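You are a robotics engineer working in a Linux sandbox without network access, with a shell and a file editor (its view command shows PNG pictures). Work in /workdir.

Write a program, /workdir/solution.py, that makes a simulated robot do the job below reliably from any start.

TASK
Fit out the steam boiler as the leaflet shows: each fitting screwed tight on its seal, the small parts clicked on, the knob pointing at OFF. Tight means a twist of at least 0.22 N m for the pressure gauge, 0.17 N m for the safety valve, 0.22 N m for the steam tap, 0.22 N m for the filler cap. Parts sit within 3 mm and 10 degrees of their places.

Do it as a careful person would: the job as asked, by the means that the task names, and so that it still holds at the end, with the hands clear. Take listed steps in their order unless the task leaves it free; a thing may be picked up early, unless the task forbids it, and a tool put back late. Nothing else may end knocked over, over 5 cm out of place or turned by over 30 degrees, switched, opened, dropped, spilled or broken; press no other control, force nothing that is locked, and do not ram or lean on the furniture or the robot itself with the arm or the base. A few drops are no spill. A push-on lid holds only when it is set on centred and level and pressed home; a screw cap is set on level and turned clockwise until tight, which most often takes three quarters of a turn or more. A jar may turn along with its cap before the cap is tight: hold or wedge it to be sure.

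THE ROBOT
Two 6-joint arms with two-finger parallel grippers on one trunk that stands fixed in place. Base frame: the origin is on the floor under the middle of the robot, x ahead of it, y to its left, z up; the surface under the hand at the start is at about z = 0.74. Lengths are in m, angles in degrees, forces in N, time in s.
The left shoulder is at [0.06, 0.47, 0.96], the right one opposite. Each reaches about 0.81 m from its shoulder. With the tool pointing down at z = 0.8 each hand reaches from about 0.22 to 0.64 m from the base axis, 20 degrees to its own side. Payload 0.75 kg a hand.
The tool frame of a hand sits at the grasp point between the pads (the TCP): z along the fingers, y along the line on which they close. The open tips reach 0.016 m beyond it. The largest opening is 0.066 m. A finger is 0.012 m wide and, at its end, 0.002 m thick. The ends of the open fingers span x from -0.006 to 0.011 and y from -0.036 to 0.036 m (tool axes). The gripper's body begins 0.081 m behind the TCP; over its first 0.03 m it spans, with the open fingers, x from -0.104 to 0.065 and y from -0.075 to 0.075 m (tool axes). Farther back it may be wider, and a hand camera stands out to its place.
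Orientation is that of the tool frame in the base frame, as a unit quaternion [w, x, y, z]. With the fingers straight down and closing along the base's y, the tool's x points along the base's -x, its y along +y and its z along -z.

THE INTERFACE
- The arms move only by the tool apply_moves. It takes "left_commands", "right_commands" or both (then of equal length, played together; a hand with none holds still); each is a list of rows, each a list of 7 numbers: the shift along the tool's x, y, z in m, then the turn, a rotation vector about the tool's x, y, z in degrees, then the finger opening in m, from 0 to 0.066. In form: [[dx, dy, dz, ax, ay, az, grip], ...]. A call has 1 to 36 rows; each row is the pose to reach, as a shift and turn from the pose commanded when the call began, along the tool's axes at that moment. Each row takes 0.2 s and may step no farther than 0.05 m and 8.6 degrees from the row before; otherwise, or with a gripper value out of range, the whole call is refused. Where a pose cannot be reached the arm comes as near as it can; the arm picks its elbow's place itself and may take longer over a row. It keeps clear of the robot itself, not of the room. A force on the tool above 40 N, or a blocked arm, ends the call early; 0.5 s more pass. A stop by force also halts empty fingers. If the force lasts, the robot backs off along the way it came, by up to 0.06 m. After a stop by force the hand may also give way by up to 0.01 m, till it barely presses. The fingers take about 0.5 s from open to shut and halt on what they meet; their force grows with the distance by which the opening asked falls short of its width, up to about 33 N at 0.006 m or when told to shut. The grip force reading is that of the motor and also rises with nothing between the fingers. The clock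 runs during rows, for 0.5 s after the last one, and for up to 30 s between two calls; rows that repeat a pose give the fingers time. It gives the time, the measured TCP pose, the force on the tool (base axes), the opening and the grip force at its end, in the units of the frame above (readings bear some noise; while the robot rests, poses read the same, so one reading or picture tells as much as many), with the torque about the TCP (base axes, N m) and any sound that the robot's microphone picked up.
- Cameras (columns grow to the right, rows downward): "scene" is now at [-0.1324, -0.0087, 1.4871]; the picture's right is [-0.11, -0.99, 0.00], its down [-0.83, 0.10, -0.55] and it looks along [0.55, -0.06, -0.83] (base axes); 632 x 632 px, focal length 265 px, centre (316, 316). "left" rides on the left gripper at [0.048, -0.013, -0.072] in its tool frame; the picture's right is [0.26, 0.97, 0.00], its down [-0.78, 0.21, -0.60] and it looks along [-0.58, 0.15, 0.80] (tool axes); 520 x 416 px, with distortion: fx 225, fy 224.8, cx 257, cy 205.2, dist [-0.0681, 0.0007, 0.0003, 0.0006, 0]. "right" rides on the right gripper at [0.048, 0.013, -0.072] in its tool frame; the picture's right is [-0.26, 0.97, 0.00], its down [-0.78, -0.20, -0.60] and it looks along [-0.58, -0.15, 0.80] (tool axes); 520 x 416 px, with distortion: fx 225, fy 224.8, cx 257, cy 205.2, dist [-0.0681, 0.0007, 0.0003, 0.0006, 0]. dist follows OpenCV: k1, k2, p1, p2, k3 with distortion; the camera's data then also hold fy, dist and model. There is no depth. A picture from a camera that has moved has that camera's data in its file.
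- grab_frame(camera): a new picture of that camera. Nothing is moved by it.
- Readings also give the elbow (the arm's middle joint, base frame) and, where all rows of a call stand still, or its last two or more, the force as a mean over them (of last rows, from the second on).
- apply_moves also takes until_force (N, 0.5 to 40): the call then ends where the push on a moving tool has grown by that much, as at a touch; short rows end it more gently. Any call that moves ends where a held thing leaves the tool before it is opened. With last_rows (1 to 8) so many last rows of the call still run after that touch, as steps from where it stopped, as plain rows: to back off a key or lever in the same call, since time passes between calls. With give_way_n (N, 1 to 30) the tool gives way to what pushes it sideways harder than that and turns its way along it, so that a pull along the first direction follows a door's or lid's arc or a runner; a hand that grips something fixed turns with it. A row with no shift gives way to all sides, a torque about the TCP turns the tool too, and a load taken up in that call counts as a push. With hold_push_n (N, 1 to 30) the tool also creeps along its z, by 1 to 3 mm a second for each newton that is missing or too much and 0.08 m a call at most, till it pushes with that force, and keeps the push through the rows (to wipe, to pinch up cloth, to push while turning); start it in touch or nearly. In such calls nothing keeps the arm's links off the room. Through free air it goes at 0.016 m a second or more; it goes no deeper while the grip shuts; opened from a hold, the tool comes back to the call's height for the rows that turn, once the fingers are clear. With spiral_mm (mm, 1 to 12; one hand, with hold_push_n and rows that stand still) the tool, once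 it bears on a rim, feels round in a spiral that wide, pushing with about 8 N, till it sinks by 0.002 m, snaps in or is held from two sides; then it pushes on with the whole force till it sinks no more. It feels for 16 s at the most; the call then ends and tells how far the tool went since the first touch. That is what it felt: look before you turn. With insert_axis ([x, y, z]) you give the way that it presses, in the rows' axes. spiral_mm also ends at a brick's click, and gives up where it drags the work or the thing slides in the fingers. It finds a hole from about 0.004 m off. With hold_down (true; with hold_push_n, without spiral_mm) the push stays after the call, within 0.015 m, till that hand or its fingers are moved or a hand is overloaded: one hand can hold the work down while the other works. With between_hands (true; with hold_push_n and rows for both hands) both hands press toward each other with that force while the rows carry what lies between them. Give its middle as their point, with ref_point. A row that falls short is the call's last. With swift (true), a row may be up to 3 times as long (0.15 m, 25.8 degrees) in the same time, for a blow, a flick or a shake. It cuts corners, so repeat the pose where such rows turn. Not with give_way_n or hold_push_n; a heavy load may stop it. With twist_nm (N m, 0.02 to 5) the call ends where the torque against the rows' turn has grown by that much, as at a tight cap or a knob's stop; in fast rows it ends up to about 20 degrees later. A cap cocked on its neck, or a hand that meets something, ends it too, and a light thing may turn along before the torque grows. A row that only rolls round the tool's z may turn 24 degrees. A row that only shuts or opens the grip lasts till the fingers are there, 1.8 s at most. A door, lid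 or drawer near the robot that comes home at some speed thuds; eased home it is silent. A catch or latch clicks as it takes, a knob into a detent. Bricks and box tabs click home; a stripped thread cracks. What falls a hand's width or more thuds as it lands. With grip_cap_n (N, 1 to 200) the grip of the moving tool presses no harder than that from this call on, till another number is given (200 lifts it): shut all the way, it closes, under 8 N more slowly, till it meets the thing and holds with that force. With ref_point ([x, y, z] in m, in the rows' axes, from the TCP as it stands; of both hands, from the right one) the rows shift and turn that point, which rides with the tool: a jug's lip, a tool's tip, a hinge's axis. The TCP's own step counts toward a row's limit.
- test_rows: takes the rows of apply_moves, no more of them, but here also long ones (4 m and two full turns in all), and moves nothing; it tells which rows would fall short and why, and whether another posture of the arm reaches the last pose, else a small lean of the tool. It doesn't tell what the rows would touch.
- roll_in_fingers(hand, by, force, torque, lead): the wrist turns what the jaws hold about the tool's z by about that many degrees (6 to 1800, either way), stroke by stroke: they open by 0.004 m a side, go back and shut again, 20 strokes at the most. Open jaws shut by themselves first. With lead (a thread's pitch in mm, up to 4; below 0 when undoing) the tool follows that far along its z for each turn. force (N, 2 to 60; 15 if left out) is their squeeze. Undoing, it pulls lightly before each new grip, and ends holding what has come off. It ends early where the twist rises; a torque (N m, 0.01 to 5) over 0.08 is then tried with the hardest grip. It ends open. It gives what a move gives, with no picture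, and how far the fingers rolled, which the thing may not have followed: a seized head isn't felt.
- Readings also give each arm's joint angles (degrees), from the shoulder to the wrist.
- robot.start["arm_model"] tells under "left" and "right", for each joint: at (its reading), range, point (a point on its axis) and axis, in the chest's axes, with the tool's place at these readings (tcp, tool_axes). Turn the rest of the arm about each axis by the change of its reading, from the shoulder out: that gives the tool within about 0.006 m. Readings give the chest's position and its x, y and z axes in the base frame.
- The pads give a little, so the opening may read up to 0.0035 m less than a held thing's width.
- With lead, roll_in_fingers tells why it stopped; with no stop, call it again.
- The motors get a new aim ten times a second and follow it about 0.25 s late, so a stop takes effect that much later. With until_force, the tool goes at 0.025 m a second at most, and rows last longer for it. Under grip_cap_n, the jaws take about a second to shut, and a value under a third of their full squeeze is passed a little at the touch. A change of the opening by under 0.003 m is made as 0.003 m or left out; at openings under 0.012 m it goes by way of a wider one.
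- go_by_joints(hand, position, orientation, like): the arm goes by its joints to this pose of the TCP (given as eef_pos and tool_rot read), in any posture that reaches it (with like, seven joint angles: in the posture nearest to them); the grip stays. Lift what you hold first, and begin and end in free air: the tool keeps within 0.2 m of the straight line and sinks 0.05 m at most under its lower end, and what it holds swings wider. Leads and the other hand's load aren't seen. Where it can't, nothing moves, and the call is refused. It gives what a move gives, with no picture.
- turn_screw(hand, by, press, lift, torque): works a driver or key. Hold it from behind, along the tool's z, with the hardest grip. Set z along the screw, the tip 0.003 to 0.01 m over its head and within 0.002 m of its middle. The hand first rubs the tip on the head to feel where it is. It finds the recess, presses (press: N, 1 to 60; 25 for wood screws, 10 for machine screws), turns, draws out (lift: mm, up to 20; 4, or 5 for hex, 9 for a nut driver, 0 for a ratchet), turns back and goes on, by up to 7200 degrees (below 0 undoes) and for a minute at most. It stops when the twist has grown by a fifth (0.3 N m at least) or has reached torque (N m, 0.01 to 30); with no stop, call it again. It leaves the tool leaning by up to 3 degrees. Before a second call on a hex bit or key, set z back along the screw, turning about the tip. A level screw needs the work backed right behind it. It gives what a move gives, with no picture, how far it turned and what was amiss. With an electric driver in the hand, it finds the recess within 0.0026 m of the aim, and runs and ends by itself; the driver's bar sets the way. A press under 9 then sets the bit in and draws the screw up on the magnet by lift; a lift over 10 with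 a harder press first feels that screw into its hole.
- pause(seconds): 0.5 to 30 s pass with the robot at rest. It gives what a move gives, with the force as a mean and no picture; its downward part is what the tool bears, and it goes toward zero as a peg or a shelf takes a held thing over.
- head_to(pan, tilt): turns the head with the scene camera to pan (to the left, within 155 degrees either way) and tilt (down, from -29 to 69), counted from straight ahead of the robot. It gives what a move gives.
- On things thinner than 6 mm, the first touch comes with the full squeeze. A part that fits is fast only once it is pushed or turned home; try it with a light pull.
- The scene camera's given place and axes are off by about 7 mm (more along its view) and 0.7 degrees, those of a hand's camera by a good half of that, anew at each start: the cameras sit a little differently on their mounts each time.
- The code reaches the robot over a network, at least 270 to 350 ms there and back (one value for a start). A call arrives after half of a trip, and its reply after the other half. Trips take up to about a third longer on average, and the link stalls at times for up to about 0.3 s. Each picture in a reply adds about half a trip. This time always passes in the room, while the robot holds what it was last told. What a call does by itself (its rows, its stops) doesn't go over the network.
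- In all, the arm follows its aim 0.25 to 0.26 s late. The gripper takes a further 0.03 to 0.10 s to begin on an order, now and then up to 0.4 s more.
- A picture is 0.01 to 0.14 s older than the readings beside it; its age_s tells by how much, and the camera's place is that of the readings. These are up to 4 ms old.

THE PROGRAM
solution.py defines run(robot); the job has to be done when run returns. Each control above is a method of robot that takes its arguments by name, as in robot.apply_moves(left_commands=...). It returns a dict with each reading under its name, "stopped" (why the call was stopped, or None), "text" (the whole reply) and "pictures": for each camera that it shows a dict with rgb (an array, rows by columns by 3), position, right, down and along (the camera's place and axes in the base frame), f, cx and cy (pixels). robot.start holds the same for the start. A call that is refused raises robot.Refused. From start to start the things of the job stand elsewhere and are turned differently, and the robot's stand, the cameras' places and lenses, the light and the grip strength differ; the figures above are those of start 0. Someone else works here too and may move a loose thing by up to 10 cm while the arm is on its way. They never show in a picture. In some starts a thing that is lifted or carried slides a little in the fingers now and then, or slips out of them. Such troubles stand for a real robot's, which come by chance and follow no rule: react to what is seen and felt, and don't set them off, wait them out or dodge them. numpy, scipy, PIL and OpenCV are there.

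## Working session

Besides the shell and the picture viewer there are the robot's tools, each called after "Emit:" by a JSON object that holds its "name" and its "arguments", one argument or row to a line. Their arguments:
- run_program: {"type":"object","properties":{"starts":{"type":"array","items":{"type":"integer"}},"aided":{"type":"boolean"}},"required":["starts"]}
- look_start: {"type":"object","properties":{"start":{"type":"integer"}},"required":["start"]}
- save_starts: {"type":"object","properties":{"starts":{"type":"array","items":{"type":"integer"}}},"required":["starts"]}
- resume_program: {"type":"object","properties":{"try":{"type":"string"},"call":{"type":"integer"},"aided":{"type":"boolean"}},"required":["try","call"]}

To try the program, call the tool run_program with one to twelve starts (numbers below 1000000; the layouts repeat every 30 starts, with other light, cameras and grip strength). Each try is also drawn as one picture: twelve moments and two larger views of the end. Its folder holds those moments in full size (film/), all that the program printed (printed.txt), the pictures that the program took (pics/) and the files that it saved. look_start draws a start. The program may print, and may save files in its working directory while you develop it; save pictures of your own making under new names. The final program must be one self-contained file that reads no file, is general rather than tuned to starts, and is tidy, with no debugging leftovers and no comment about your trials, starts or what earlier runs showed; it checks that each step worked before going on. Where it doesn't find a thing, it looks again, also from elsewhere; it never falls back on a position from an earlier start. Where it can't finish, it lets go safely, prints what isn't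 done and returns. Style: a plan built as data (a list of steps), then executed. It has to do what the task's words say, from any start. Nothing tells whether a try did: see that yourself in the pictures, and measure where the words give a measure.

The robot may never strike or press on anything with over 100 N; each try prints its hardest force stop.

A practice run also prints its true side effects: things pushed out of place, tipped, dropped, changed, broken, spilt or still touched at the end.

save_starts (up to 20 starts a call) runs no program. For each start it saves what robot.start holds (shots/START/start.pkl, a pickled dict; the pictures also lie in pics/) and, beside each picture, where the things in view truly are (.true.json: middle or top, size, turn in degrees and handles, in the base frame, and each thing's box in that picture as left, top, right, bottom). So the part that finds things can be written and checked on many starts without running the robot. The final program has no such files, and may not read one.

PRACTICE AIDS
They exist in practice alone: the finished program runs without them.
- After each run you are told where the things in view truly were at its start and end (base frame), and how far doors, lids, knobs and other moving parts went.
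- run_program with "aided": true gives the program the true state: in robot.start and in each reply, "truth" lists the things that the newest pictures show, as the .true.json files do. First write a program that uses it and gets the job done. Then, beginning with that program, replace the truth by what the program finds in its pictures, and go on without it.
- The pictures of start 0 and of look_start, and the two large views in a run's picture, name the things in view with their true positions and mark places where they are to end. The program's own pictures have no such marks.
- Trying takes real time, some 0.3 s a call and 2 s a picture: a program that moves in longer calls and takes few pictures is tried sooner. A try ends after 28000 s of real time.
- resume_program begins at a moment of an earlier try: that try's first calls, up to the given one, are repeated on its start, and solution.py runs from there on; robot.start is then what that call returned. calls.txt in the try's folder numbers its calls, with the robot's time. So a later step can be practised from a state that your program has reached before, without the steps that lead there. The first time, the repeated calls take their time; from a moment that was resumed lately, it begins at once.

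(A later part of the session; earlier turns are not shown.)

```bash
cd /workdir; cat src/c_space.py src/d_solids.py
```

```text
# ---------------------------------------------------------------------------- free space

TABLE = 0.74


class Bulk:
    """A box or an upright cylinder in its own frame, for keeping clear of."""

    def __init__(self, T, half, round_=False):
        self.T, self.half, self.round = T, np.asarray(half, float), round_
        self.back, self.radius = inverse(T), norm(half)

    def moved(self, T):
        return Bulk(T @ self.T, self.half, self.round)

    def distance(self, points):
        d = np.abs(points @ self.back[:3, :3].T + self.back[:3, 3])
        if self.round:
            d = np.stack([np.hypot(d[..., 0], d[..., 1]), d[..., 2]], -1)
        d -= self.half[-d.shape[-1]:]
        return norm(np.maximum(d, 0), axis=-1) + np.minimum(d.max(-1), 0)

    def surface(self):
        """Points spread over the outside."""
        heights = np.linspace(-1, 1, int(self.half[2] / 0.006) + 2)
        angles = np.radians(np.arange(0, 360, 30))
        ring = np.c_[np.cos(angles), np.sin(angles)] if self.round else \
            np.array([(1, 1), (1, -1), (-1, 1), (-1, -1)])
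        return apply(self.T, np.array([[x, y, z] for z in heights for x, y in ring]) * self.half)


def post(radius, low, high, at=(0, 0)):
    """A cylinder from sizes in mm."""
    return Bulk(shift(at[0] * MM, at[1] * MM, (low + high) / 2 * MM),
                np.array([radius, radius, (high - low) / 2]) * MM, True)


def slab(x, y, z):
    """A box from its spans in mm."""
    spans = np.array([x, y, z]) * MM
    return Bulk(pose(spans.mean(1)), np.diff(spans)[:, 0] / 2)


def finger_section(z):
    """The spans of a finger at z along the tool: across it, and outward from the half opening (mm)."""
    return [np.interp(z, [-55, 16], ends) for ends in ((-26.4, -0.65), (23.35, 9.17), (7.13, 0), (32.9, 1.93))]


def gripper_balls():
    """Balls (x, y, z, radius in mm) that cover one finger, and those that cover the rest of the hand."""
    finger = []
    for z in (16, 11, 5, -2, -10, -19, -29, -40, -52, -66):
        low, high, inner, outer = finger_section(z)
        high = 29 if z < -45 else high
        finger += [(x, y, z, (16 - z) * 0.04) for x in np.linspace(low, high, 3)
                   for y in ((inner, outer) if z > -15 else (inner, (inner + outer) / 2, outer))]
    body = [(x, y, -97, 19) for x in (-16, 16) for y in np.linspace(-62, 62, 7)]
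    body += [(55, y, -88, 18) for y in (-14, 14)] + [(38, 0, -97, 16)]
    body += [(x, y, z, 14) for x, z in ((-96, -110), (-78, -119), (-50, -118)) for y in (-10, 10)]
    body += [(x, y, z, 5) for x, z in ((-100, -96), (-83, -104), (-65, -112), (-109, -116)) for y in (-20, -7, 7, 20)]
    body += [(0, 0, z, 48) for z in (-145, -180, -215)]
    return np.array(finger) * MM, np.array(body) * MM


FINGER_BALLS, BODY_BALLS = gripper_balls()


def hand_balls(width):
    finger = FINGER_BALLS + [0, width / 2, 0, 0]
    return np.vstack([finger, finger * [1, -1, 1, 1], BODY_BALLS])


def clearance(tools, balls, bulks, enough=0.03):
    """For each tool pose, the least gap between the balls that ride on it and the table or a bulk."""
    tools = tools.reshape(-1, 4, 4)
    points = apply(tools, balls[:, :3])
    points[..., 2] += 2.5 * MM * (balls[:, 2] > 0.004)  # fingertips may come right down on what is below them
    gaps = np.minimum((points[..., 2] - TABLE - balls[:, 3]).min(1), enough)
    coarse = apply(tools, np.array([(0, 0, -0.02), (0, 0, -0.13)]))
    reach = [np.max((norm(balls[:, :3] - (0, 0, z), axis=1) + balls[:, 3])[part], initial=0) + enough
             for z, part in ((-0.02, balls[:, 2] > -0.06), (-0.13, balls[:, 2] <= -0.06))]
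    for bulk in bulks:
        near = (bulk.distance(coarse) < reach).any(1) & (gaps > -0.004)
        if near.any():
            gaps[near] = np.minimum(gaps[near], (bulk.distance(points[near]) - balls[:, 3]).min(1))
    return gaps


def joint_line(a, b):
    count = int(np.max(np.abs(b - a) * [1, 1, 0.8, 0.3, 0.35, 0.2]) / 1.5) + 2
    return np.linspace(a, b, count)


def lifted(arm, q, height):
    """The joint angles that put the tool that much higher, and nearer to the shoulder if need be."""
    T = arm.tool_at(q)
    inward = unit((SHOULDER[arm.side] - T[:3, 3]) * [1, 1, 0])
    options = arm.joints_for(np.array([pose(UP * height + inward * d) @ T for d in np.arange(0, 0.16, 0.005)]))
    return next((option for option in options if slack(option) > -4), q)


def route(arm, start, goal, balls, bulks, margin=0.025):
    """A joint path that keeps a margin, less only where it leaves its start and nears its goal."""
    ends = arm.tool_at(np.array([start, goal]))
    end_gaps = clearance(ends, balls, bulks)

    def line_is_free(a, b):
        T = arm.tool_at(joint_line(a, b))
        wanted = [gap_ - 0.002 + 0.2 * norm(T[:, :3, 3] - end[:3, 3], axis=1) for gap_, end in zip(end_gaps, ends)]
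        return np.all(clearance(T, balls, bulks) >= np.minimum(margin, np.minimum(*wanted)))

    heights = (0, 0.04, 0.08, 0.13, 0.19, 0.26)
    leaving, nearing = ([q if h == 0 else lifted(arm, q, h) for h in heights] for q in (start, goal))
    ways = [[start, leaving[i], nearing[j], goal] for i in range(6) for j in range(6)]
    ways.sort(key=lambda way: sum(len(joint_line(a, b)) for a, b in zip(way, way[1:])))
    rng = np.random.default_rng(0)
    for _ in range(40):
        via = (start + goal) / 2 + rng.normal(size=6) * [20, 12, 15, 20, 15, 20] + [0, -25, 10, 0, 0, 0]
        ways.append([start, leaving[rng.integers(4)], np.clip(via, LOWEST, HIGHEST), nearing[rng.integers(4)], goal])
    checked = {}
    for way in ways:
        for a, b in zip(way, way[1:]):
            key = a.tobytes() + b.tobytes()
            if key not in checked:
                checked[key] = line_is_free(a, b)
            if not checked[key]:
                break
        else:
            return np.vstack([start] + [joint_line(a, b)[1:] for a, b in zip(way, way[1:])])
    return None


# ---------------------------------------------------------------------------- shapes, as cameras see them

RED, GREEN, BLUE, BRASS, STEEL, GREY, BLACK, WHITE, PALE, WOOD, VAGUE, HOLE, NOTHING = range(13)


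class Solid:
    """A convex body of one material, lofted through rings of corner points."""

    def __init__(self, rings, material):
        a = np.asarray(rings, float)
        b = np.roll(a, -1, 1)
        count, sides = a.shape[:2]
        self.material, self.rings, self.corners = material, a, a.reshape(-1, 3)
        self.centre = self.corners.mean(0)
        self.radius = norm(self.corners - self.centre, axis=1).max()
        caps = [np.cross(a[i], b[i]).sum(0) for i in (0, -1)]
        normals = unit(np.vstack([np.cross(b[1:] - a[:-1], a[1:] - b[:-1]).reshape(-1, 3), caps]))
        on_face = np.vstack([((a[1:] + b[:-1]) / 2).reshape(-1, 3), a[0, 0], a[-1, 0]])
        self.normals = normals * np.sign(((on_face - self.centre) * normals).sum(1))[:, None]
        self.offsets = (self.normals * on_face).sum(1)
        walls = np.arange((count - 1) * sides).reshape(count - 1, sides)
        bands = np.vstack([np.full(sides, walls.size), walls, np.full(sides, walls.size + 1)])
        self.start = np.vstack([a.reshape(-1, 3), a[:-1].reshape(-1, 3)])
        self.end = np.vstack([b.reshape(-1, 3), a[1:].reshape(-1, 3)])
        self.faces = np.c_[np.r_[bands[:-1].ravel(), walls.ravel()],
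                           np.r_[bands[1:].ravel(), np.roll(walls, 1, 1).ravel()]]

    def moved(self, T):
        return Solid(apply(T, self.rings), self.material)

    def hit(self, eye, rays):
        """Distance along each unit ray to this solid, infinite where the ray misses it."""
        slope = rays @ self.normals.T + 1e-12
        t = (self.offsets - self.normals @ eye) / slope
        enter = np.where(slope < 0, t, -np.inf).max(1)
        leave = np.where(slope > 0, t, np.inf).min(1)
        return np.where((enter < leave) & (enter > 0), enter, np.inf)

    def outline(self, eye):
        """Start, end and outward direction of the edges that bound this solid as seen from the eye."""
        front = self.normals @ eye > self.offsets
        edges = front[self.faces[:, 0]] != front[self.faces[:, 1]]
        return self.start[edges], self.end[edges], self.normals[self.faces[edges]].sum(1)


def lathe(material, profile, at=(0, 0), sides=24, phase=0.0, frame=None):
    """A turned solid from (radius, height) pairs in mm; with few sides, a prism."""
    angles = np.radians(phase + np.arange(sides) * 360 / sides)
    grow = 1 + 3.3 / sides ** 2 if sides > 10 else 1.0
    rings = np.array([np.c_[at[0] + r * grow * np.cos(angles), at[1] + r * grow * np.sin(angles),
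                            np.full(sides, z)] for r, z in profile]) * MM
    return Solid(rings if frame is None else apply(frame, rings), material)


def drum(material, radius, low, high, chamfer=0.0, **placing):
    top = [(radius, high - chamfer), (radius - chamfer, high)] if chamfer else [(radius, high)]
    return lathe(material, [(radius, low)] + top, **placing)


def loft(material, *sections):
    """A solid through rectangles, each given as (x span, y span, height) in mm."""
    return Solid(np.array([[(x[0], y[0], z), (x[1], y[0], z), (x[1], y[1], z), (x[0], y[1], z)]
                           for x, y, z in sections]) * MM, material)


def block(material, x, y, z):
    return loft(material, (x, y, z[0]), (x, y, z[1]))


def ring(material, inner, outer, height, pieces=18):
    """The pieces of a flat ring, from sizes in mm."""
    angles = np.linspace(0, 2 * np.pi, pieces + 1)
    spokes = np.c_[np.cos(angles), np.sin(angles), 0 * angles] * (1 + 3.3 / pieces ** 2)
    return [Solid((np.array([inner * a, outer * a, outer * b, inner * b]) + [[[0, 0, 0]], [[0, 0, height]]]) * MM,
                  material) for a, b in zip(spokes, spokes[1:])]


def within_cone(centres, radii, rays):
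    """Which balls each ray from the origin passes through: one row for a ball."""
    along = np.maximum(centres @ rays.T, 0)
    return (centres ** 2).sum(-1)[..., None] - along ** 2 < np.square(radii)[..., None]


class Shape:
    """Solids that move as one."""

    def __init__(self, *solids):
        self.solids = solids
        self.centres = np.array([solid.centre for solid in solids])
        self.radii = np.array([solid.radius for solid in solids])
        self.corners = np.vstack([solid.corners for solid in solids])
        self.centre = (self.corners.min(0) + self.corners.max(0)) / 2
        self.radius = norm(self.corners - self.centre, axis=1).max()

    @cached_property
    def skin(self):
        """Points spread evenly over the open faces, with their normals and materials; the length
        of a normal is the point's weight, which makes small patches of a colour count for more."""
        rng, samples = np.random.default_rng(0), []
        hulls = [ConvexHull(solid.corners) for solid in self.solids]
        density = 300 / sum(hull.area for hull in hulls)
        for solid, hull in zip(self.solids, hulls):
            a, b, c = np.moveaxis(solid.corners[hull.simplices], 1, 0)
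            areas = np.cumsum(norm(np.cross(b - a, c - a), axis=1)) / 2 * density
            faces = np.searchsorted(areas, np.arange(rng.random(), areas[-1]))
            points = np.einsum('nk,nkd->nd', rng.dirichlet([1, 1, 1], len(faces)), solid.corners[hull.simplices[faces]])
            samples.append(np.c_[points, hull.equations[faces, :3], np.full(len(faces), solid.material)])
        samples = np.vstack(samples)
        outside = samples[:, :3] + 0.02 * MM * samples[:, 3:6]
        buried = np.any([(outside @ solid.normals.T < solid.offsets).all(1) for solid in self.solids], 0)
        samples = samples[~buried & (samples[:, 6] < VAGUE)]
        materials = samples[:, 6].astype(int)
        return samples[:, :3], samples[:, 3:6] / np.sqrt(np.bincount(materials)[materials, None] + 3), materials


def cast(bodies, rays):
    """Distance and material of what each ray meets first; bodies are (shape, pose in the camera's frame)."""
    distance, material = np.full(len(rays), np.inf), np.full(len(rays), NOTHING)
    for shape, T in bodies:
        near = np.flatnonzero(within_cone(apply(T, shape.centre), shape.radius, rays))
        if not len(near):
            continue
        eye, local = -T[:3, 3] @ T[:3, :3], rays[near] @ T[:3, :3]
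        for solid, passes in zip(shape.solids, within_cone(shape.centres - eye, shape.radii, local)):
            if passes.any():
                t, which = solid.hit(eye, local[passes]), near[passes]
                closer = t < distance[which]
                distance[which[closer]], material[which[closer]] = t[closer], solid.material
    return distance, material
```

```bash
cd /workdir; cat src/e_vision.py src/f_things.py
```

```text
# ---------------------------------------------------------------------------- fitting shapes to pictures

TONES = np.array([(1 / 3, 1 / 3, 1 / 3), (1, -1, 0), (0.5, 0.5, -1)])


def material_maps(rgb):
    """For each material, how much each pixel looks like it, from 0 to 255."""
    r, g, b = cv2.split(cv2.GaussianBlur(rgb.astype(np.float32) / 255, (0, 0), 0.7))
    high, low = np.maximum(np.maximum(r, g), b), np.minimum(np.minimum(r, g), b)
    scale = high + 0.06
    red = ramp((r - g - np.maximum(g - b, 0)) / scale, 0.18, 0.36)
    yellow = (g - b) / (g + 0.03)
    gleam = ramp(g / scale, 0.82, 0.88) * ramp(yellow, 0.08, 0.18) * ramp(r, 0.8, 0.95)
    brass = np.maximum(ramp(yellow, 0.41, 0.55) * (r > 0.9 * g) * (r < 2.2 * g), gleam)
    colourless = ramp((high - low + 0.5 * (r - b)) / scale, 0.42, 0.24)
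    brown = ramp((r - b) / scale, 0.15, 0.3) * (1 - red) * (1 - brass) * (r > g)
    level = np.quantile(r[brown > 0.9], 0.5) if (brown > 0.9).any() else 0.5
    level = np.clip(level, 0.38, 0.62)
    grey = colourless * ramp(high, 0.13, 0.24)
    dark = np.maximum(ramp(high, 0.27, 0.17), ramp(high / cv2.blur(scale, (15, 15)), 0.72, 0.52))
    black = np.maximum(colourless * ramp(high, 0.75, 0.45), 0.8 * dark * (1 - brass) * (1 - red))
    maps = {RED: red, GREEN: ramp((g - np.maximum(r, b)) / scale, 0.05, 0.22), BLUE: ramp((b - r) / scale, 0.25, 0.45),
            BRASS: brass, STEEL: grey, GREY: grey, BLACK: black,
            WHITE: colourless * ramp(low, 0.5, 0.72), PALE: colourless * ramp(low / level, 0.7, 0.95),
            WOOD: brown * ramp(r / level, 1.25, 1.5), VAGUE: 0 * r, HOLE: 0 * r, NOTHING: brown * (1 - black)}
    return np.array([(maps[material] * 255).astype(np.uint8) for material in range(NOTHING + 1)])


class View:
    """One picture and the lens that took it."""

    def __init__(self, picture):
        self.rgb = np.ascontiguousarray(picture['rgb'], np.uint8)
        self.size = np.array(self.rgb.shape[1::-1])
        self.focal = np.array([picture['f'], picture.get('fy', picture['f'])])
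        self.middle = np.array([picture['cx'], picture['cy']])
        self.distortion = picture.get('dist', np.zeros(5))
        self.maps = material_maps(self.rgb)

    def project(self, points):
        x, y = np.moveaxis(points[..., :2] / np.maximum(points[..., 2:], 1e-3), -1, 0)
        k1, k2, p1, p2 = self.distortion[:4]
        square = np.minimum(x * x + y * y, 3.6)
        radial = 1 + square * (k1 + k2 * square)
        return np.stack([x * radial + 2 * p1 * x * y + p2 * (square + 2 * x * x),
                         y * radial + 2 * p2 * x * y + p1 * (square + 2 * y * y)], -1) * self.focal + self.middle

    def rays(self, pixels):
        rays = np.c_[(pixels - self.middle) / self.focal, np.ones(len(pixels))]
        for _ in range(8):
            rays[:, :2] += (pixels - self.project(rays)) / self.focal
        return unit(rays)

    def contains(self, pixels, border=4):
        return ((pixels > border) & (pixels < self.size - 1 - border)).all(-1)

    def cells(self, pixels, cell=1):
        """Row and column indices of the cells that hold these pixels."""
        index = ((np.clip(pixels, 0, self.size - 1) + 0.5) / cell).astype(int)
        return index[..., 1], index[..., 0]

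    def likeness(self, materials, pixels):
        return self.maps[(materials, *self.cells(pixels))] / 255


class Backdrop:
    """What the known bodies hide in a view, and which colours they account for."""
    CELL = 4

    def __init__(self, view, bodies):
        columns, rows = -(-view.size // self.CELL)
        pixels = (np.mgrid[:rows, :columns][::-1].reshape(2, -1).T + 0.5) * self.CELL - 0.5
        distance, material = (a.reshape(rows, columns) for a in cast(bodies, view.rays(pixels)))
        self.view, self.distance = view, distance
        colourless = (STEEL, GREY, BLACK, WHITE, PALE)
        self.fresh = np.array([cv2.erode((~np.isin(material, colourless if kind in colourless else kind))
                                         .astype(np.uint8), np.ones((3, 3))) for kind in range(NOTHING + 1)])

    def evidence(self, points, materials):
        """For points in the camera's frame: whether each would show, and whether its material shows there."""
        pixels = self.view.project(points)
        cells = self.view.cells(pixels, self.CELL)
        shows = self.view.contains(pixels) & (self.distance[cells] > norm(points, axis=-1) * 0.95 - 0.004)
        return shows * self.fresh[(materials, *cells)], self.view.likeness(materials, pixels)

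    def overlap(self, shape, poses):
        """How well the shape, at each pose, covers pixels of its own colours: 1 at best, 0 where unseen."""
        points, normals, materials = shape.skin
        points = apply(poses, points)
        facing = np.maximum(-(normals @ np.swapaxes(poses[:, :3, :3], 1, 2) * unit(points)).sum(-1), 0)
        shows, likeness = self.evidence(points, materials)
        return (facing * shows * (likeness - 0.35) / 0.65).sum(1) / (facing.sum(1) + 1e-9)


def search(score, covariance, seeds=None, rounds=8):
    """The parameters that score best near any of the seeds, bred from the best so far in ever smaller steps."""
    rng = np.random.default_rng(0)
    root = np.linalg.cholesky(covariance)
    seeds = np.zeros((1, len(root))) if seeds is None else seeds
    kept = np.c_[np.zeros(seeds.shape), seeds, score(seeds)]
    for i in range(rounds):
        young = np.resize(kept, (max(160, 3 * len(kept)), kept.shape[1]))
        z, seed = np.split(young[:, :-1], 2, axis=1)
        z += rng.normal(size=z.shape) * (rng.random(z.shape) < 0.6) * 1.2 * 0.7 ** i
        young[:, -1] = score(seed + z @ root.T) - 0.006 * (z ** 2).sum(1)
        kept = np.vstack([kept, young])
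        kept = kept[np.argsort(-kept[:, -1])[:max(4, 32 >> i // 2)]]
    z, seed = np.split(kept[0, :-1], 2)
    return seed + root @ z, kept[0, -1]


class Outline:
    """The open outline of a shape in a view, and the picture's edges that lie nearest to it."""

    def __init__(self, view, shape, T, others, reach):
        eye = -T[:3, 3] @ T[:3, :3]
        edges = [solid.outline(eye) for solid in shape.solids]
        inner = np.repeat([solid.material for solid in shape.solids], [len(edge[0]) for edge in edges])
        start, end, outward = (np.vstack(column) for column in zip(*edges))
        start, end, outward = apply(T, start), apply(T, end), outward @ T[:3, :3].T
        lengths = norm(np.cross(unit(start), unit(end)), axis=1) * view.focal[0]
        marks = np.arange(1.0, lengths.sum(), max(2.5, lengths.sum() / 700))
        i = np.searchsorted(np.cumsum(lengths), marks)
        points = end[i] + ((np.cumsum(lengths)[i] - marks) / lengths[i])[:, None] * (start - end)[i]
        framed = view.contains(view.project(points)) & (points[:, 2] > 0.55 * norm(points[:, :2], axis=1))
        points, i = points[framed], i[framed]
        side = unit(np.cross(points, (end - start)[i]))
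        side *= np.sign((side * outward[i]).sum(1) + 1e-12)[:, None] / view.focal[0]
        rays = np.vstack([unit(unit(points) + k * side) for k in (-1.5, 0.3, 1.5)])
        distance, material = (a.reshape(3, -1) for a in cast([(shape, T)] + others, rays))
        depth = norm(points, axis=1)
        alone = (material[1] == material[2]) | (material[1] == VAGUE)
        open_ = (material[0] == inner[i]) & (material[2] != inner[i]) & alone \
            & (distance[1] > depth - 0.0015) & (distance[2] > depth - 0.006)
        self.points, self.count = points[open_], open_.sum()
        if self.count:
            self.match(view, unit(end - start)[i][open_], side[open_], inner[i][open_], material[2][open_], reach)

    def match(self, view, tangent, side, inner, outer, reach):
        pixels = view.project(self.points)
        along = unit(view.project(self.points + 1e-4 * tangent) - pixels)
        across = along[:, ::-1] * [1, -1]
        across *= np.sign(((view.project(self.points + 0.02 * side) - pixels) * across).sum(1))[:, None]
        steps = np.arange(-reach - 2, reach + 2.01, 0.5)
        line = pixels[:, None] + steps[:, None] * across[:, None]
        tones = sum(cv2.remap(view.rgb, (line + k * along[:, None]).astype(np.float32), None, cv2.INTER_CUBIC,
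                              borderMode=cv2.BORDER_REPLICATE) / 765 for k in (-0.8, 0, 0.8)) @ TONES.T
        slope = norm(tones[:, 2:] - tones[:, :-2], axis=2)
        before, here, after = slope[:, 2:-4], slope[:, 3:-3], slope[:, 4:-2]
        fall = [maps[:, :-8] - maps[:, 8:] for maps in (view.likeness(m[:, None], line) for m in (inner, outer))]
        contrast = np.clip(np.maximum(fall[0], 0.5 * (fall[0] - fall[1])), 0, 1)
        merit = here / (here + 0.08) * (0.4 + 0.6 * contrast) * np.exp(-0.5 * (steps[4:-4] / (0.8 * reach)) ** 2)
        merit *= (here >= before) & (here > after)
        best = np.arange(self.count), merit.argmax(1)
        a, b, c = before[best], here[best], after[best]
        self.offset = steps[4:-4][best[1]] + 0.25 * np.clip((a - c) / (a - 2 * b + c - 1e-9), -2, 2)
        self.weight = (merit[best] > 0) * b ** 2 / (b ** 2 + 0.04 ** 2) * (0.4 + 0.6 * contrast[best])
        moves = [np.broadcast_to(axis, self.points.shape) for axis in np.eye(3)]
        moves += [np.radians(np.cross(axis, self.points)) for axis in np.eye(3)]
        self.rates = np.stack([((view.project(self.points + 1e-6 * move) - pixels) * across).sum(1) * 1e6
                               for move in moves], 1)

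    @property
    def support(self):
        """How many points of the outline lie on an edge of the right colours."""
        return (self.weight * np.exp(-(self.offset / 1.2) ** 2)).sum() if self.count else 0.0


VIEW_DOUBT = np.diag([0.15 * MM] * 3 + [0.07] * 3) ** 2


def fit(targets, covariance, x=None, reaches=(6, 5, 4, 3, 2, 2)):
    """Moves parameters till outlines lie on edges. A target is (view, shape, place, other bodies), where
    place(x) is the shape's pose in that view. Returns the parameters, their covariance and the outlines."""
    prior = np.linalg.inv(covariance)
    x = np.zeros(len(prior)) if x is None else x
    probe = np.sqrt(np.diag(covariance)) * 1e-3
    for reach in reaches:
        outlines, terms = [], []
        for view, shape, place, others in targets:
            poses = place(np.vstack([x, x + np.diag(probe)]))
            outlines.append(Outline(view, shape, poses[0], others, reach))
            if outlines[-1].count > 5:
                moves = poses[1:] @ inverse(poses[0])
                terms.append((outlines[-1], np.c_[moves[:, :3, 3], turn_of(moves[:, :3, :3])].T / probe))
        twists = [np.zeros(6) for _ in terms]
        for width in (0.8, 0.5, 0.35, 0.3):
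            information, pull, sums = prior.copy(), -prior @ x, []
            for (outline, chain), twist in zip(terms, twists):
                weight = outline.weight / (1 + ((outline.rates @ twist - outline.offset) / (width * reach)) ** 2) ** 2
                H, g = outline.rates.T @ (weight[:, None] * outline.rates), outline.rates.T @ (weight * outline.offset)
                soften = np.linalg.inv(np.eye(6) + H @ VIEW_DOUBT)
                sums.append((soften @ H, soften @ g))
                information += chain.T @ sums[-1][0] @ chain
                pull += chain.T @ sums[-1][1]
            step = np.linalg.solve(information, pull)
            twists = [chain @ step + VIEW_DOUBT @ (g - H @ chain @ step) for (_, chain), (H, g) in zip(terms, sums)]
        x = x + step
    return x, np.linalg.inv(information), outlines


def agreement(outlines):
    """The share of the outlines that the pictures bear out."""
    return sum(outline.support for outline in outlines) / (sum(outline.count for outline in outlines) + 10)


def vary(T, centre, x):
    """T turned about its own z by x[6], then nudged by x[:6] about a centre given in its own frame."""
    return nudge(T, x[..., :6], apply(T, centre)) @ rot('z', x[..., 6])


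# ---------------------------------------------------------------------------- the things of the job
# Sizes are in mm. A part's frame lies at its lower end, z along its axis; the boiler's on its top face.

BOILER_HEIGHT = 0.100
STUDS = {'GAUGE': (100, 13.6, 4.8, 2.2), 'SAFETY': (0, 15.15, 6.45, 3.75), 'STEAM': (-100, 16.85, 8.2, 5.4)}
SITES = {'WATER': (-36, 100), 'OUTLET': (-36, -105), 'red post': (-10, 30), 'green post': (-56, 30),
         'knob pin': (-39, -35), **{name: (56, stud[0]) for name, stud in STUDS.items()}}


def boiler_marks():
    solids = []
    for y, hexagon, radius, bore in STUDS.values():
        solids += [drum(BRASS, hexagon, 0, 4.6, at=(56, y), sides=6), drum(BRASS, radius, 4.6, 22.8, 0.65, at=(56, y)),
                   drum(HOLE, bore, 22.8, 22.85, at=(56, y), sides=14)]
    for site, colour, disc, radius in (('red post', RED, 11.9, 4.7), ('green post', GREEN, 13.4, 6.3)):
        solids += [drum(colour, disc, 0, 0.3, at=SITES[site]), drum(WHITE, radius, 0.3, 8.6, 0.65, at=SITES[site])]
    water, outlet = {'at': SITES['WATER'], 'sides': 32}, {'at': SITES['OUTLET']}
    return solids + [drum(BRASS, 25.9, 0, 4.6, **water), drum(BRASS, 19.25, 4.6, 30.8, 0.65, **water),
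                     drum(BLACK, 14.15, 30.8, 30.85, **water), drum(STEEL, 2.85, 0, 11.8, 0.65, at=SITES['knob pin']),
                     drum(STEEL, 10.9, 0, 20, **outlet), drum(HOLE, 5.05, 20, 20.05, **outlet)]


BOILER_BOX = loft(GREY, ((-88, 98), (-145.6, 145.6), -86), ((-88, 98), (-145.6, 145.6), -3.4),
                  ((-84.6, 94.6), (-142.2, 142.2), 0))
BOILER_CASE = Shape(BOILER_BOX)
BOILER_MARKS = Shape(*boiler_marks())
BOILER = Shape(BOILER_BOX, *BOILER_MARKS.solids)
BOILER_FOOT = Shape(block(BLACK, (-91, 101), (-149, 149), (-100, -74)), block(GREY, (-7, 17), (-172, 172), (-100, -94)))
BOILER_BULKS = [slab((-90, 100), (-148, 148), (-100, 0)), slab((-7, 17), (-172, 172), (-100, -93)),
                post(26, 0, 4.6, SITES['WATER']), post(19.3, 0, 31, SITES['WATER']), post(11, 0, 20, SITES['OUTLET']),
                post(4.7, 0, 8.6, SITES['red post']), post(6.3, 0, 8.6, SITES['green post']),
                post(2.9, 0, 12, SITES['knob pin'])]
for y_, hexagon_, radius_, _ in STUDS.values():
    BOILER_BULKS += [post(hexagon_, 0, 4.6, (56, y_)), post(radius_, 0, 23, (56, y_))]

LEAFLET = Shape(block(WHITE, (0, 3), (-210, 210), (0, 306)).moved(rot('y', 30)))
LEAFLET_BULK = slab((-4, 40), (-220, 220), (0, 315)).moved(rot('y', 30))
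TABLE_TOP = slab((-212, 400), (-650, 650), (-200, 100))
OFF_TABLE = Shape(block(GREY, (-3000, -212), (-3000, 3000), (-110, -100)),
                  *(block(GREY, (-212, 3000), (650 * s, 3000 * s), (-110, -100)) for s in (1, -1)))
ROOM_BULKS = [slab((-300, 190), (-900, 900), (700, 850))] + [post(100, 740, 1020, (60, y)) for y in (-470, 470)]

FINGER = [Shape(loft(BLACK, ((-26.4, 23.35), (7.13 * s, 32.9 * s), -55), ((-0.65, 9.17), (0, 1.93 * s), 16)))
          for s in (1, -1)]
KNUCKLE = [Shape(drum(BLACK, 13, 7.5 * s, 31 * s, sides=16, frame=shift(0.0166, 0, -0.0511) @ rot('x', -90)),
                 block(BLACK, (-25, 28), (7.5 * s, 32 * s), (-85, -55))) for s in (1, -1)]


AZIMUTHS = np.arange(0, 360, 15)
LEANS = np.arange(-142.5, 143, 7.5)
HALF_TIP = 4.9


class Hold:
    """A way to put the fingertips on a thing: how low on its axis they come (how high, from its lower end), how
    wide it is between them, how far past the axis they reach, the step between the azimuths at which they fit,
    and how far beside the axis they meet. With no depth, their lowest corners stand on the thing. A loose hold
    shuts only to that width."""

    def __init__(self, low, width, depth=5.5, step=15, aside=0, leans=(0, 135), loose=False, high=99):
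        self.low, self.width, self.aside, self.loose = low * MM, width * MM, aside * MM, loose
        self.middle = np.array([0, 0, max(low + 4, 2)]) * MM
        sine, cosine = np.sin(np.radians(LEANS)), np.cos(np.radians(LEANS))
        dip = depth * np.abs(cosine) + HALF_TIP * np.abs(sine) * (depth > 0)
        self.points = TIP + np.c_[HALF_TIP * np.sign(LEANS) * (depth == 0), 0 * sine, 0 * sine - depth] * MM
        heights = np.where(np.abs(LEANS) > 90, np.minimum(low + dip, high - dip), low + dip)
        self.tools = shift(z=heights[:, None] * MM) @ rot('z', AZIMUTHS) @ shift(y=aside * MM) \
            @ (rot('y', 180 - LEANS) @ shift(*-self.points.T))[:, None]
        self.fits = (np.abs(LEANS) == np.clip(np.abs(LEANS), *leans))[:, None] & (AZIMUTHS % step == 0)
        self.any_spin = step == 15

    def opening(self, play):
        return min(WIDE, self.width + 2 * play)


class Thing:
    """Something on the table: how it looks, the room it takes, and how a hand may take it."""

    def __init__(self, name, colour, solids, bulks, tilts=(0,), period=0, holds=(), squeeze=30):
        self.name, self.colour, self.shape, self.bulks, self.holds = name, colour, Shape(*solids), bulks, holds
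        self.tilts = tilts            # of its axis, in the poses in which it can rest; the usual one first
        self.period = period          # its look repeats after this turn about its axis; 0 if it is round
        self.squeeze = squeeze        # N, with which it is carried
        self.whole = self.shape       # what it looks like with all that it carries at the start
        self.middle = UP * self.shape.skin[0][self.shape.skin[2] == colour, 2].mean()
        self.height = self.shape.corners[:, 2].max()
        self.haunts = []              # poses in which it is looked for first
        self.T, self.fitted, self.jammed, self.clicked = None, False, False, False
        self.misses, self.turned, self.tried = 0, 0, []
        if name not in PEG_SEATS:
            for hold in holds:
                gaps = clearance(shift(z=2) @ hold.tools, hand_balls(hold.opening(0.002)),
                                 [bulk.moved(shift(z=2)) for bulk in bulks])
                hold.fits &= gaps.reshape(hold.fits.shape) > 0

    @property
    def centre(self):
        return apply(self.T, self.middle)

    def resting(self, tilt, x, y, floor):
        """Its pose when it rests at that tilt with its middle over x, y."""
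        T = max(rot('y', tilt) @ rot('z', np.arange(0, 360, 30)) @ pose(-self.middle), key=self.lowest)
        return shift(x, y, floor - self.lowest(T)) @ T

    def surface(self, T):
        """Points on its outside at pose T, as balls of no size."""
        points = np.vstack([bulk.moved(T).surface() for bulk in self.bulks])
        return np.c_[points, np.zeros(len(points))]

    def lowest(self, T):
        return apply(T, self.shape.corners)[:, 2].min()


def seal(name, colour, inner, outer, cradle=None):
    """A small ring is pinched lightly. A big one is cradled off its peg, and else taken by its wall."""
    chord = np.sqrt(inner ** 2 - HALF_TIP ** 2)
    holds = [Hold(0.2, 2 * outer - 2.2, leans=(0, 55), loose=True)] if cradle is None else \
        [Hold(-10.5, cradle, 12, leans=(0, 30), loose=True),
         Hold(0.6, outer - chord, aside=(outer + chord) / 2, leans=(0, 55))]
    return Thing(name, colour, ring(colour, inner, outer, 4), [post(outer, 0, 4)], holds=holds, squeeze=20)


def lens(name, colour, radius):
    return Thing(name, colour, [drum(colour, radius, 0, 17, 0.8)], [post(radius, 0, 17)], (0, 90, 180),
                 holds=[Hold(6, 2 * radius, high=15)])


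SEAL_PEGS = {'black seal': ((-35, -35), 18.2), 'green seal': ((35, -35), 7.7), 'blue seal': ((35, 40), 4.0),
             'red seal': ((-35, 40), 5.7)}
PEG_SEATS = {name: shift(x * MM, y * MM, 0.022) for name, ((x, y), _) in SEAL_PEGS.items()}
FITTING_PEGS = [((40, 38), 18), ((-39, 39), 7.5), ((-39, -45), 4.5), ((40, -45), 6)]
RAKES = ('safety valve', 'steam tap')  # their last hold is the one for raking
SPOUT = shift(z=0.03) @ rot('y', 90)


def make_things():
    """Everything that lies about, in the order in which it is best looked for."""
    board = block(WOOD, (-80, 80), (-80, 80), (0, 10))
    pegs = [solid for at, radius in SEAL_PEGS.values()
            for solid in (drum(WOOD, radius + 3.7, 10, 22, at=at), drum(WOOD, radius, 22, 27.6, at=at))]
    lobes = [drum(RED, 6.4, 0, 16, at=rot('z', a)[:2, 0] * 13.6, sides=14) for a in range(0, 360, 60)]
    things = [
        Thing('seal board', WOOD, [board] + pegs, [slab((-80, 80), (-80, 80), (0, 10))]
              + [bulk for at, radius in SEAL_PEGS.values()
                 for bulk in (post(radius + 3.7, 10, 22, at), post(radius, 22, 27.6, at))], period=360),
        Thing('fitting board', WOOD, [board] + [drum(VAGUE, radius, 10, 20, at=at) for at, radius in FITTING_PEGS],
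              [slab((-80, 80), (-80, 80), (0, 10))] + [post(radius, 10, 20, at) for at, radius in FITTING_PEGS],
              period=360),
        Thing('stopper stand', WOOD, [drum(WOOD, 22, 0, 20), drum(HOLE, 5, 20, 20.05)], [post(22, 0, 20)]),
        seal('black seal', BLACK, 19.8, 25.8, 49.3), seal('green seal', GREEN, 9.05, 15.05, 27.3),
        seal('red seal', RED, 7.25, 13.35), seal('blue seal', BLUE, 5.55, 11.75),
        Thing('filler cap', BLACK, [drum(BLACK, 24.6, 0, 46, 0.8, sides=32)], [post(25, 0, 46)], (0, 90, 180),
              holds=[Hold(30, 49.6, 7, high=34)]),
        Thing('pressure gauge', PALE,
              [drum(BRASS, 11.5, 0, 22, sides=6, phase=30), drum(BRASS, 8.5, 22, 27.5),
               drum(VAGUE, 24.75, 27.5, 45, 1.6, sides=32), drum(PALE, 22.4, 45, 45.05, sides=32)],
              [post(11.5, 0, 27.5), post(24.8, 27.5, 45)], (0, 63, 90, 180), 60, [Hold(31, 49.5, high=43)]),
        Thing('strainer', STEEL,
              [drum(STEEL, 12.5, 0, 22), drum(STEEL, 18, 22, 24, sides=32), block(STEEL, (-7, 7), (-2.5, 2.5), (24, 38))],
              [post(12.5, 0, 22), post(18, 22, 24), slab((-7, 7), (-2.5, 2.5), (24, 38))], (0, 80), 180,
              [Hold(27.5, 5, 4.5, 180), Hold(6, 25)]),
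        Thing('red handwheel', RED, [drum(RED, 20, 0, 16, sides=6)] + lobes, [post(19, 0, 16)], (0, 90, 180), 60,
              [Hold(4, 38, high=14)]),
        Thing('safety valve', BRASS,
              [drum(BRASS, 13, 0, 18, sides=6, phase=30), drum(BRASS, 10.45, 18, 30.1),
               lathe(BRASS, [(12.5, 30.1), (12.5, 53.8), (6.3, 57)]), drum(RED, 3, 57, 62, sides=14),
               drum(RED, 6.55, 62, 66), drum(HOLE, 6.8, -0.05, 0)],
              [post(12.7, 0, 54), post(6.6, 54, 66)], (89, 0), 60,
              [Hold(40, 25), Hold(31, 25), Hold(1, 24.5, leans=(135, 150), high=11)]),
        Thing('steam tap', BRASS,
              [drum(BRASS, 14.75, 0, 18, sides=6, phase=30), drum(BRASS, 12.15, 18, 45.9, 0.65),
               drum(STEEL, 2.8, 45.9, 57.5, 0.7, sides=14), drum(HOLE, 8.4, -0.05, 0),
               lathe(BRASS, [(5.1, 10), (5.2, 20), (4, 25.8)], sides=14, frame=SPOUT)],
              [post(14.5, 0, 18), post(12.2, 18, 46), post(3, 46, 58), post(5.5, 0, 26).moved(SPOUT)], (95, 0), 360,
              [Hold(37.5, 24.3), Hold(1, 27.5, leans=(135, 150), high=11)]),
        Thing('heat knob', BLACK,
              [drum(BLACK, 16.4, 0, 20, 0.9), block(WHITE, (0.8, 15.1), (-2.15, 2.15), (20, 20.1))],
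              [post(16.4, 0, 20)], (0, 90, 180), 360, [Hold(7, 32.8, high=17)]),
        Thing('blue stopper', BLUE, [lathe(STEEL, [(3.2, 0), (4.2, 1), (4.2, 16.2)]), drum(BLUE, 10, 16.2, 36, 0.7)],
              [post(4.2, 0, 16), post(10, 16, 36)], (91, 180), holds=[Hold(23, 20, high=33)]),
        lens('green lens', GREEN, 10), lens('red lens', RED, 8.5)]
    things = {thing.name: thing for thing in things}
    things['seal board'].whole = Shape(board, *pegs, *(solid.moved(seat) for name, seat in PEG_SEATS.items()
                                                       for solid in things[name].shape.solids))
    return things
```

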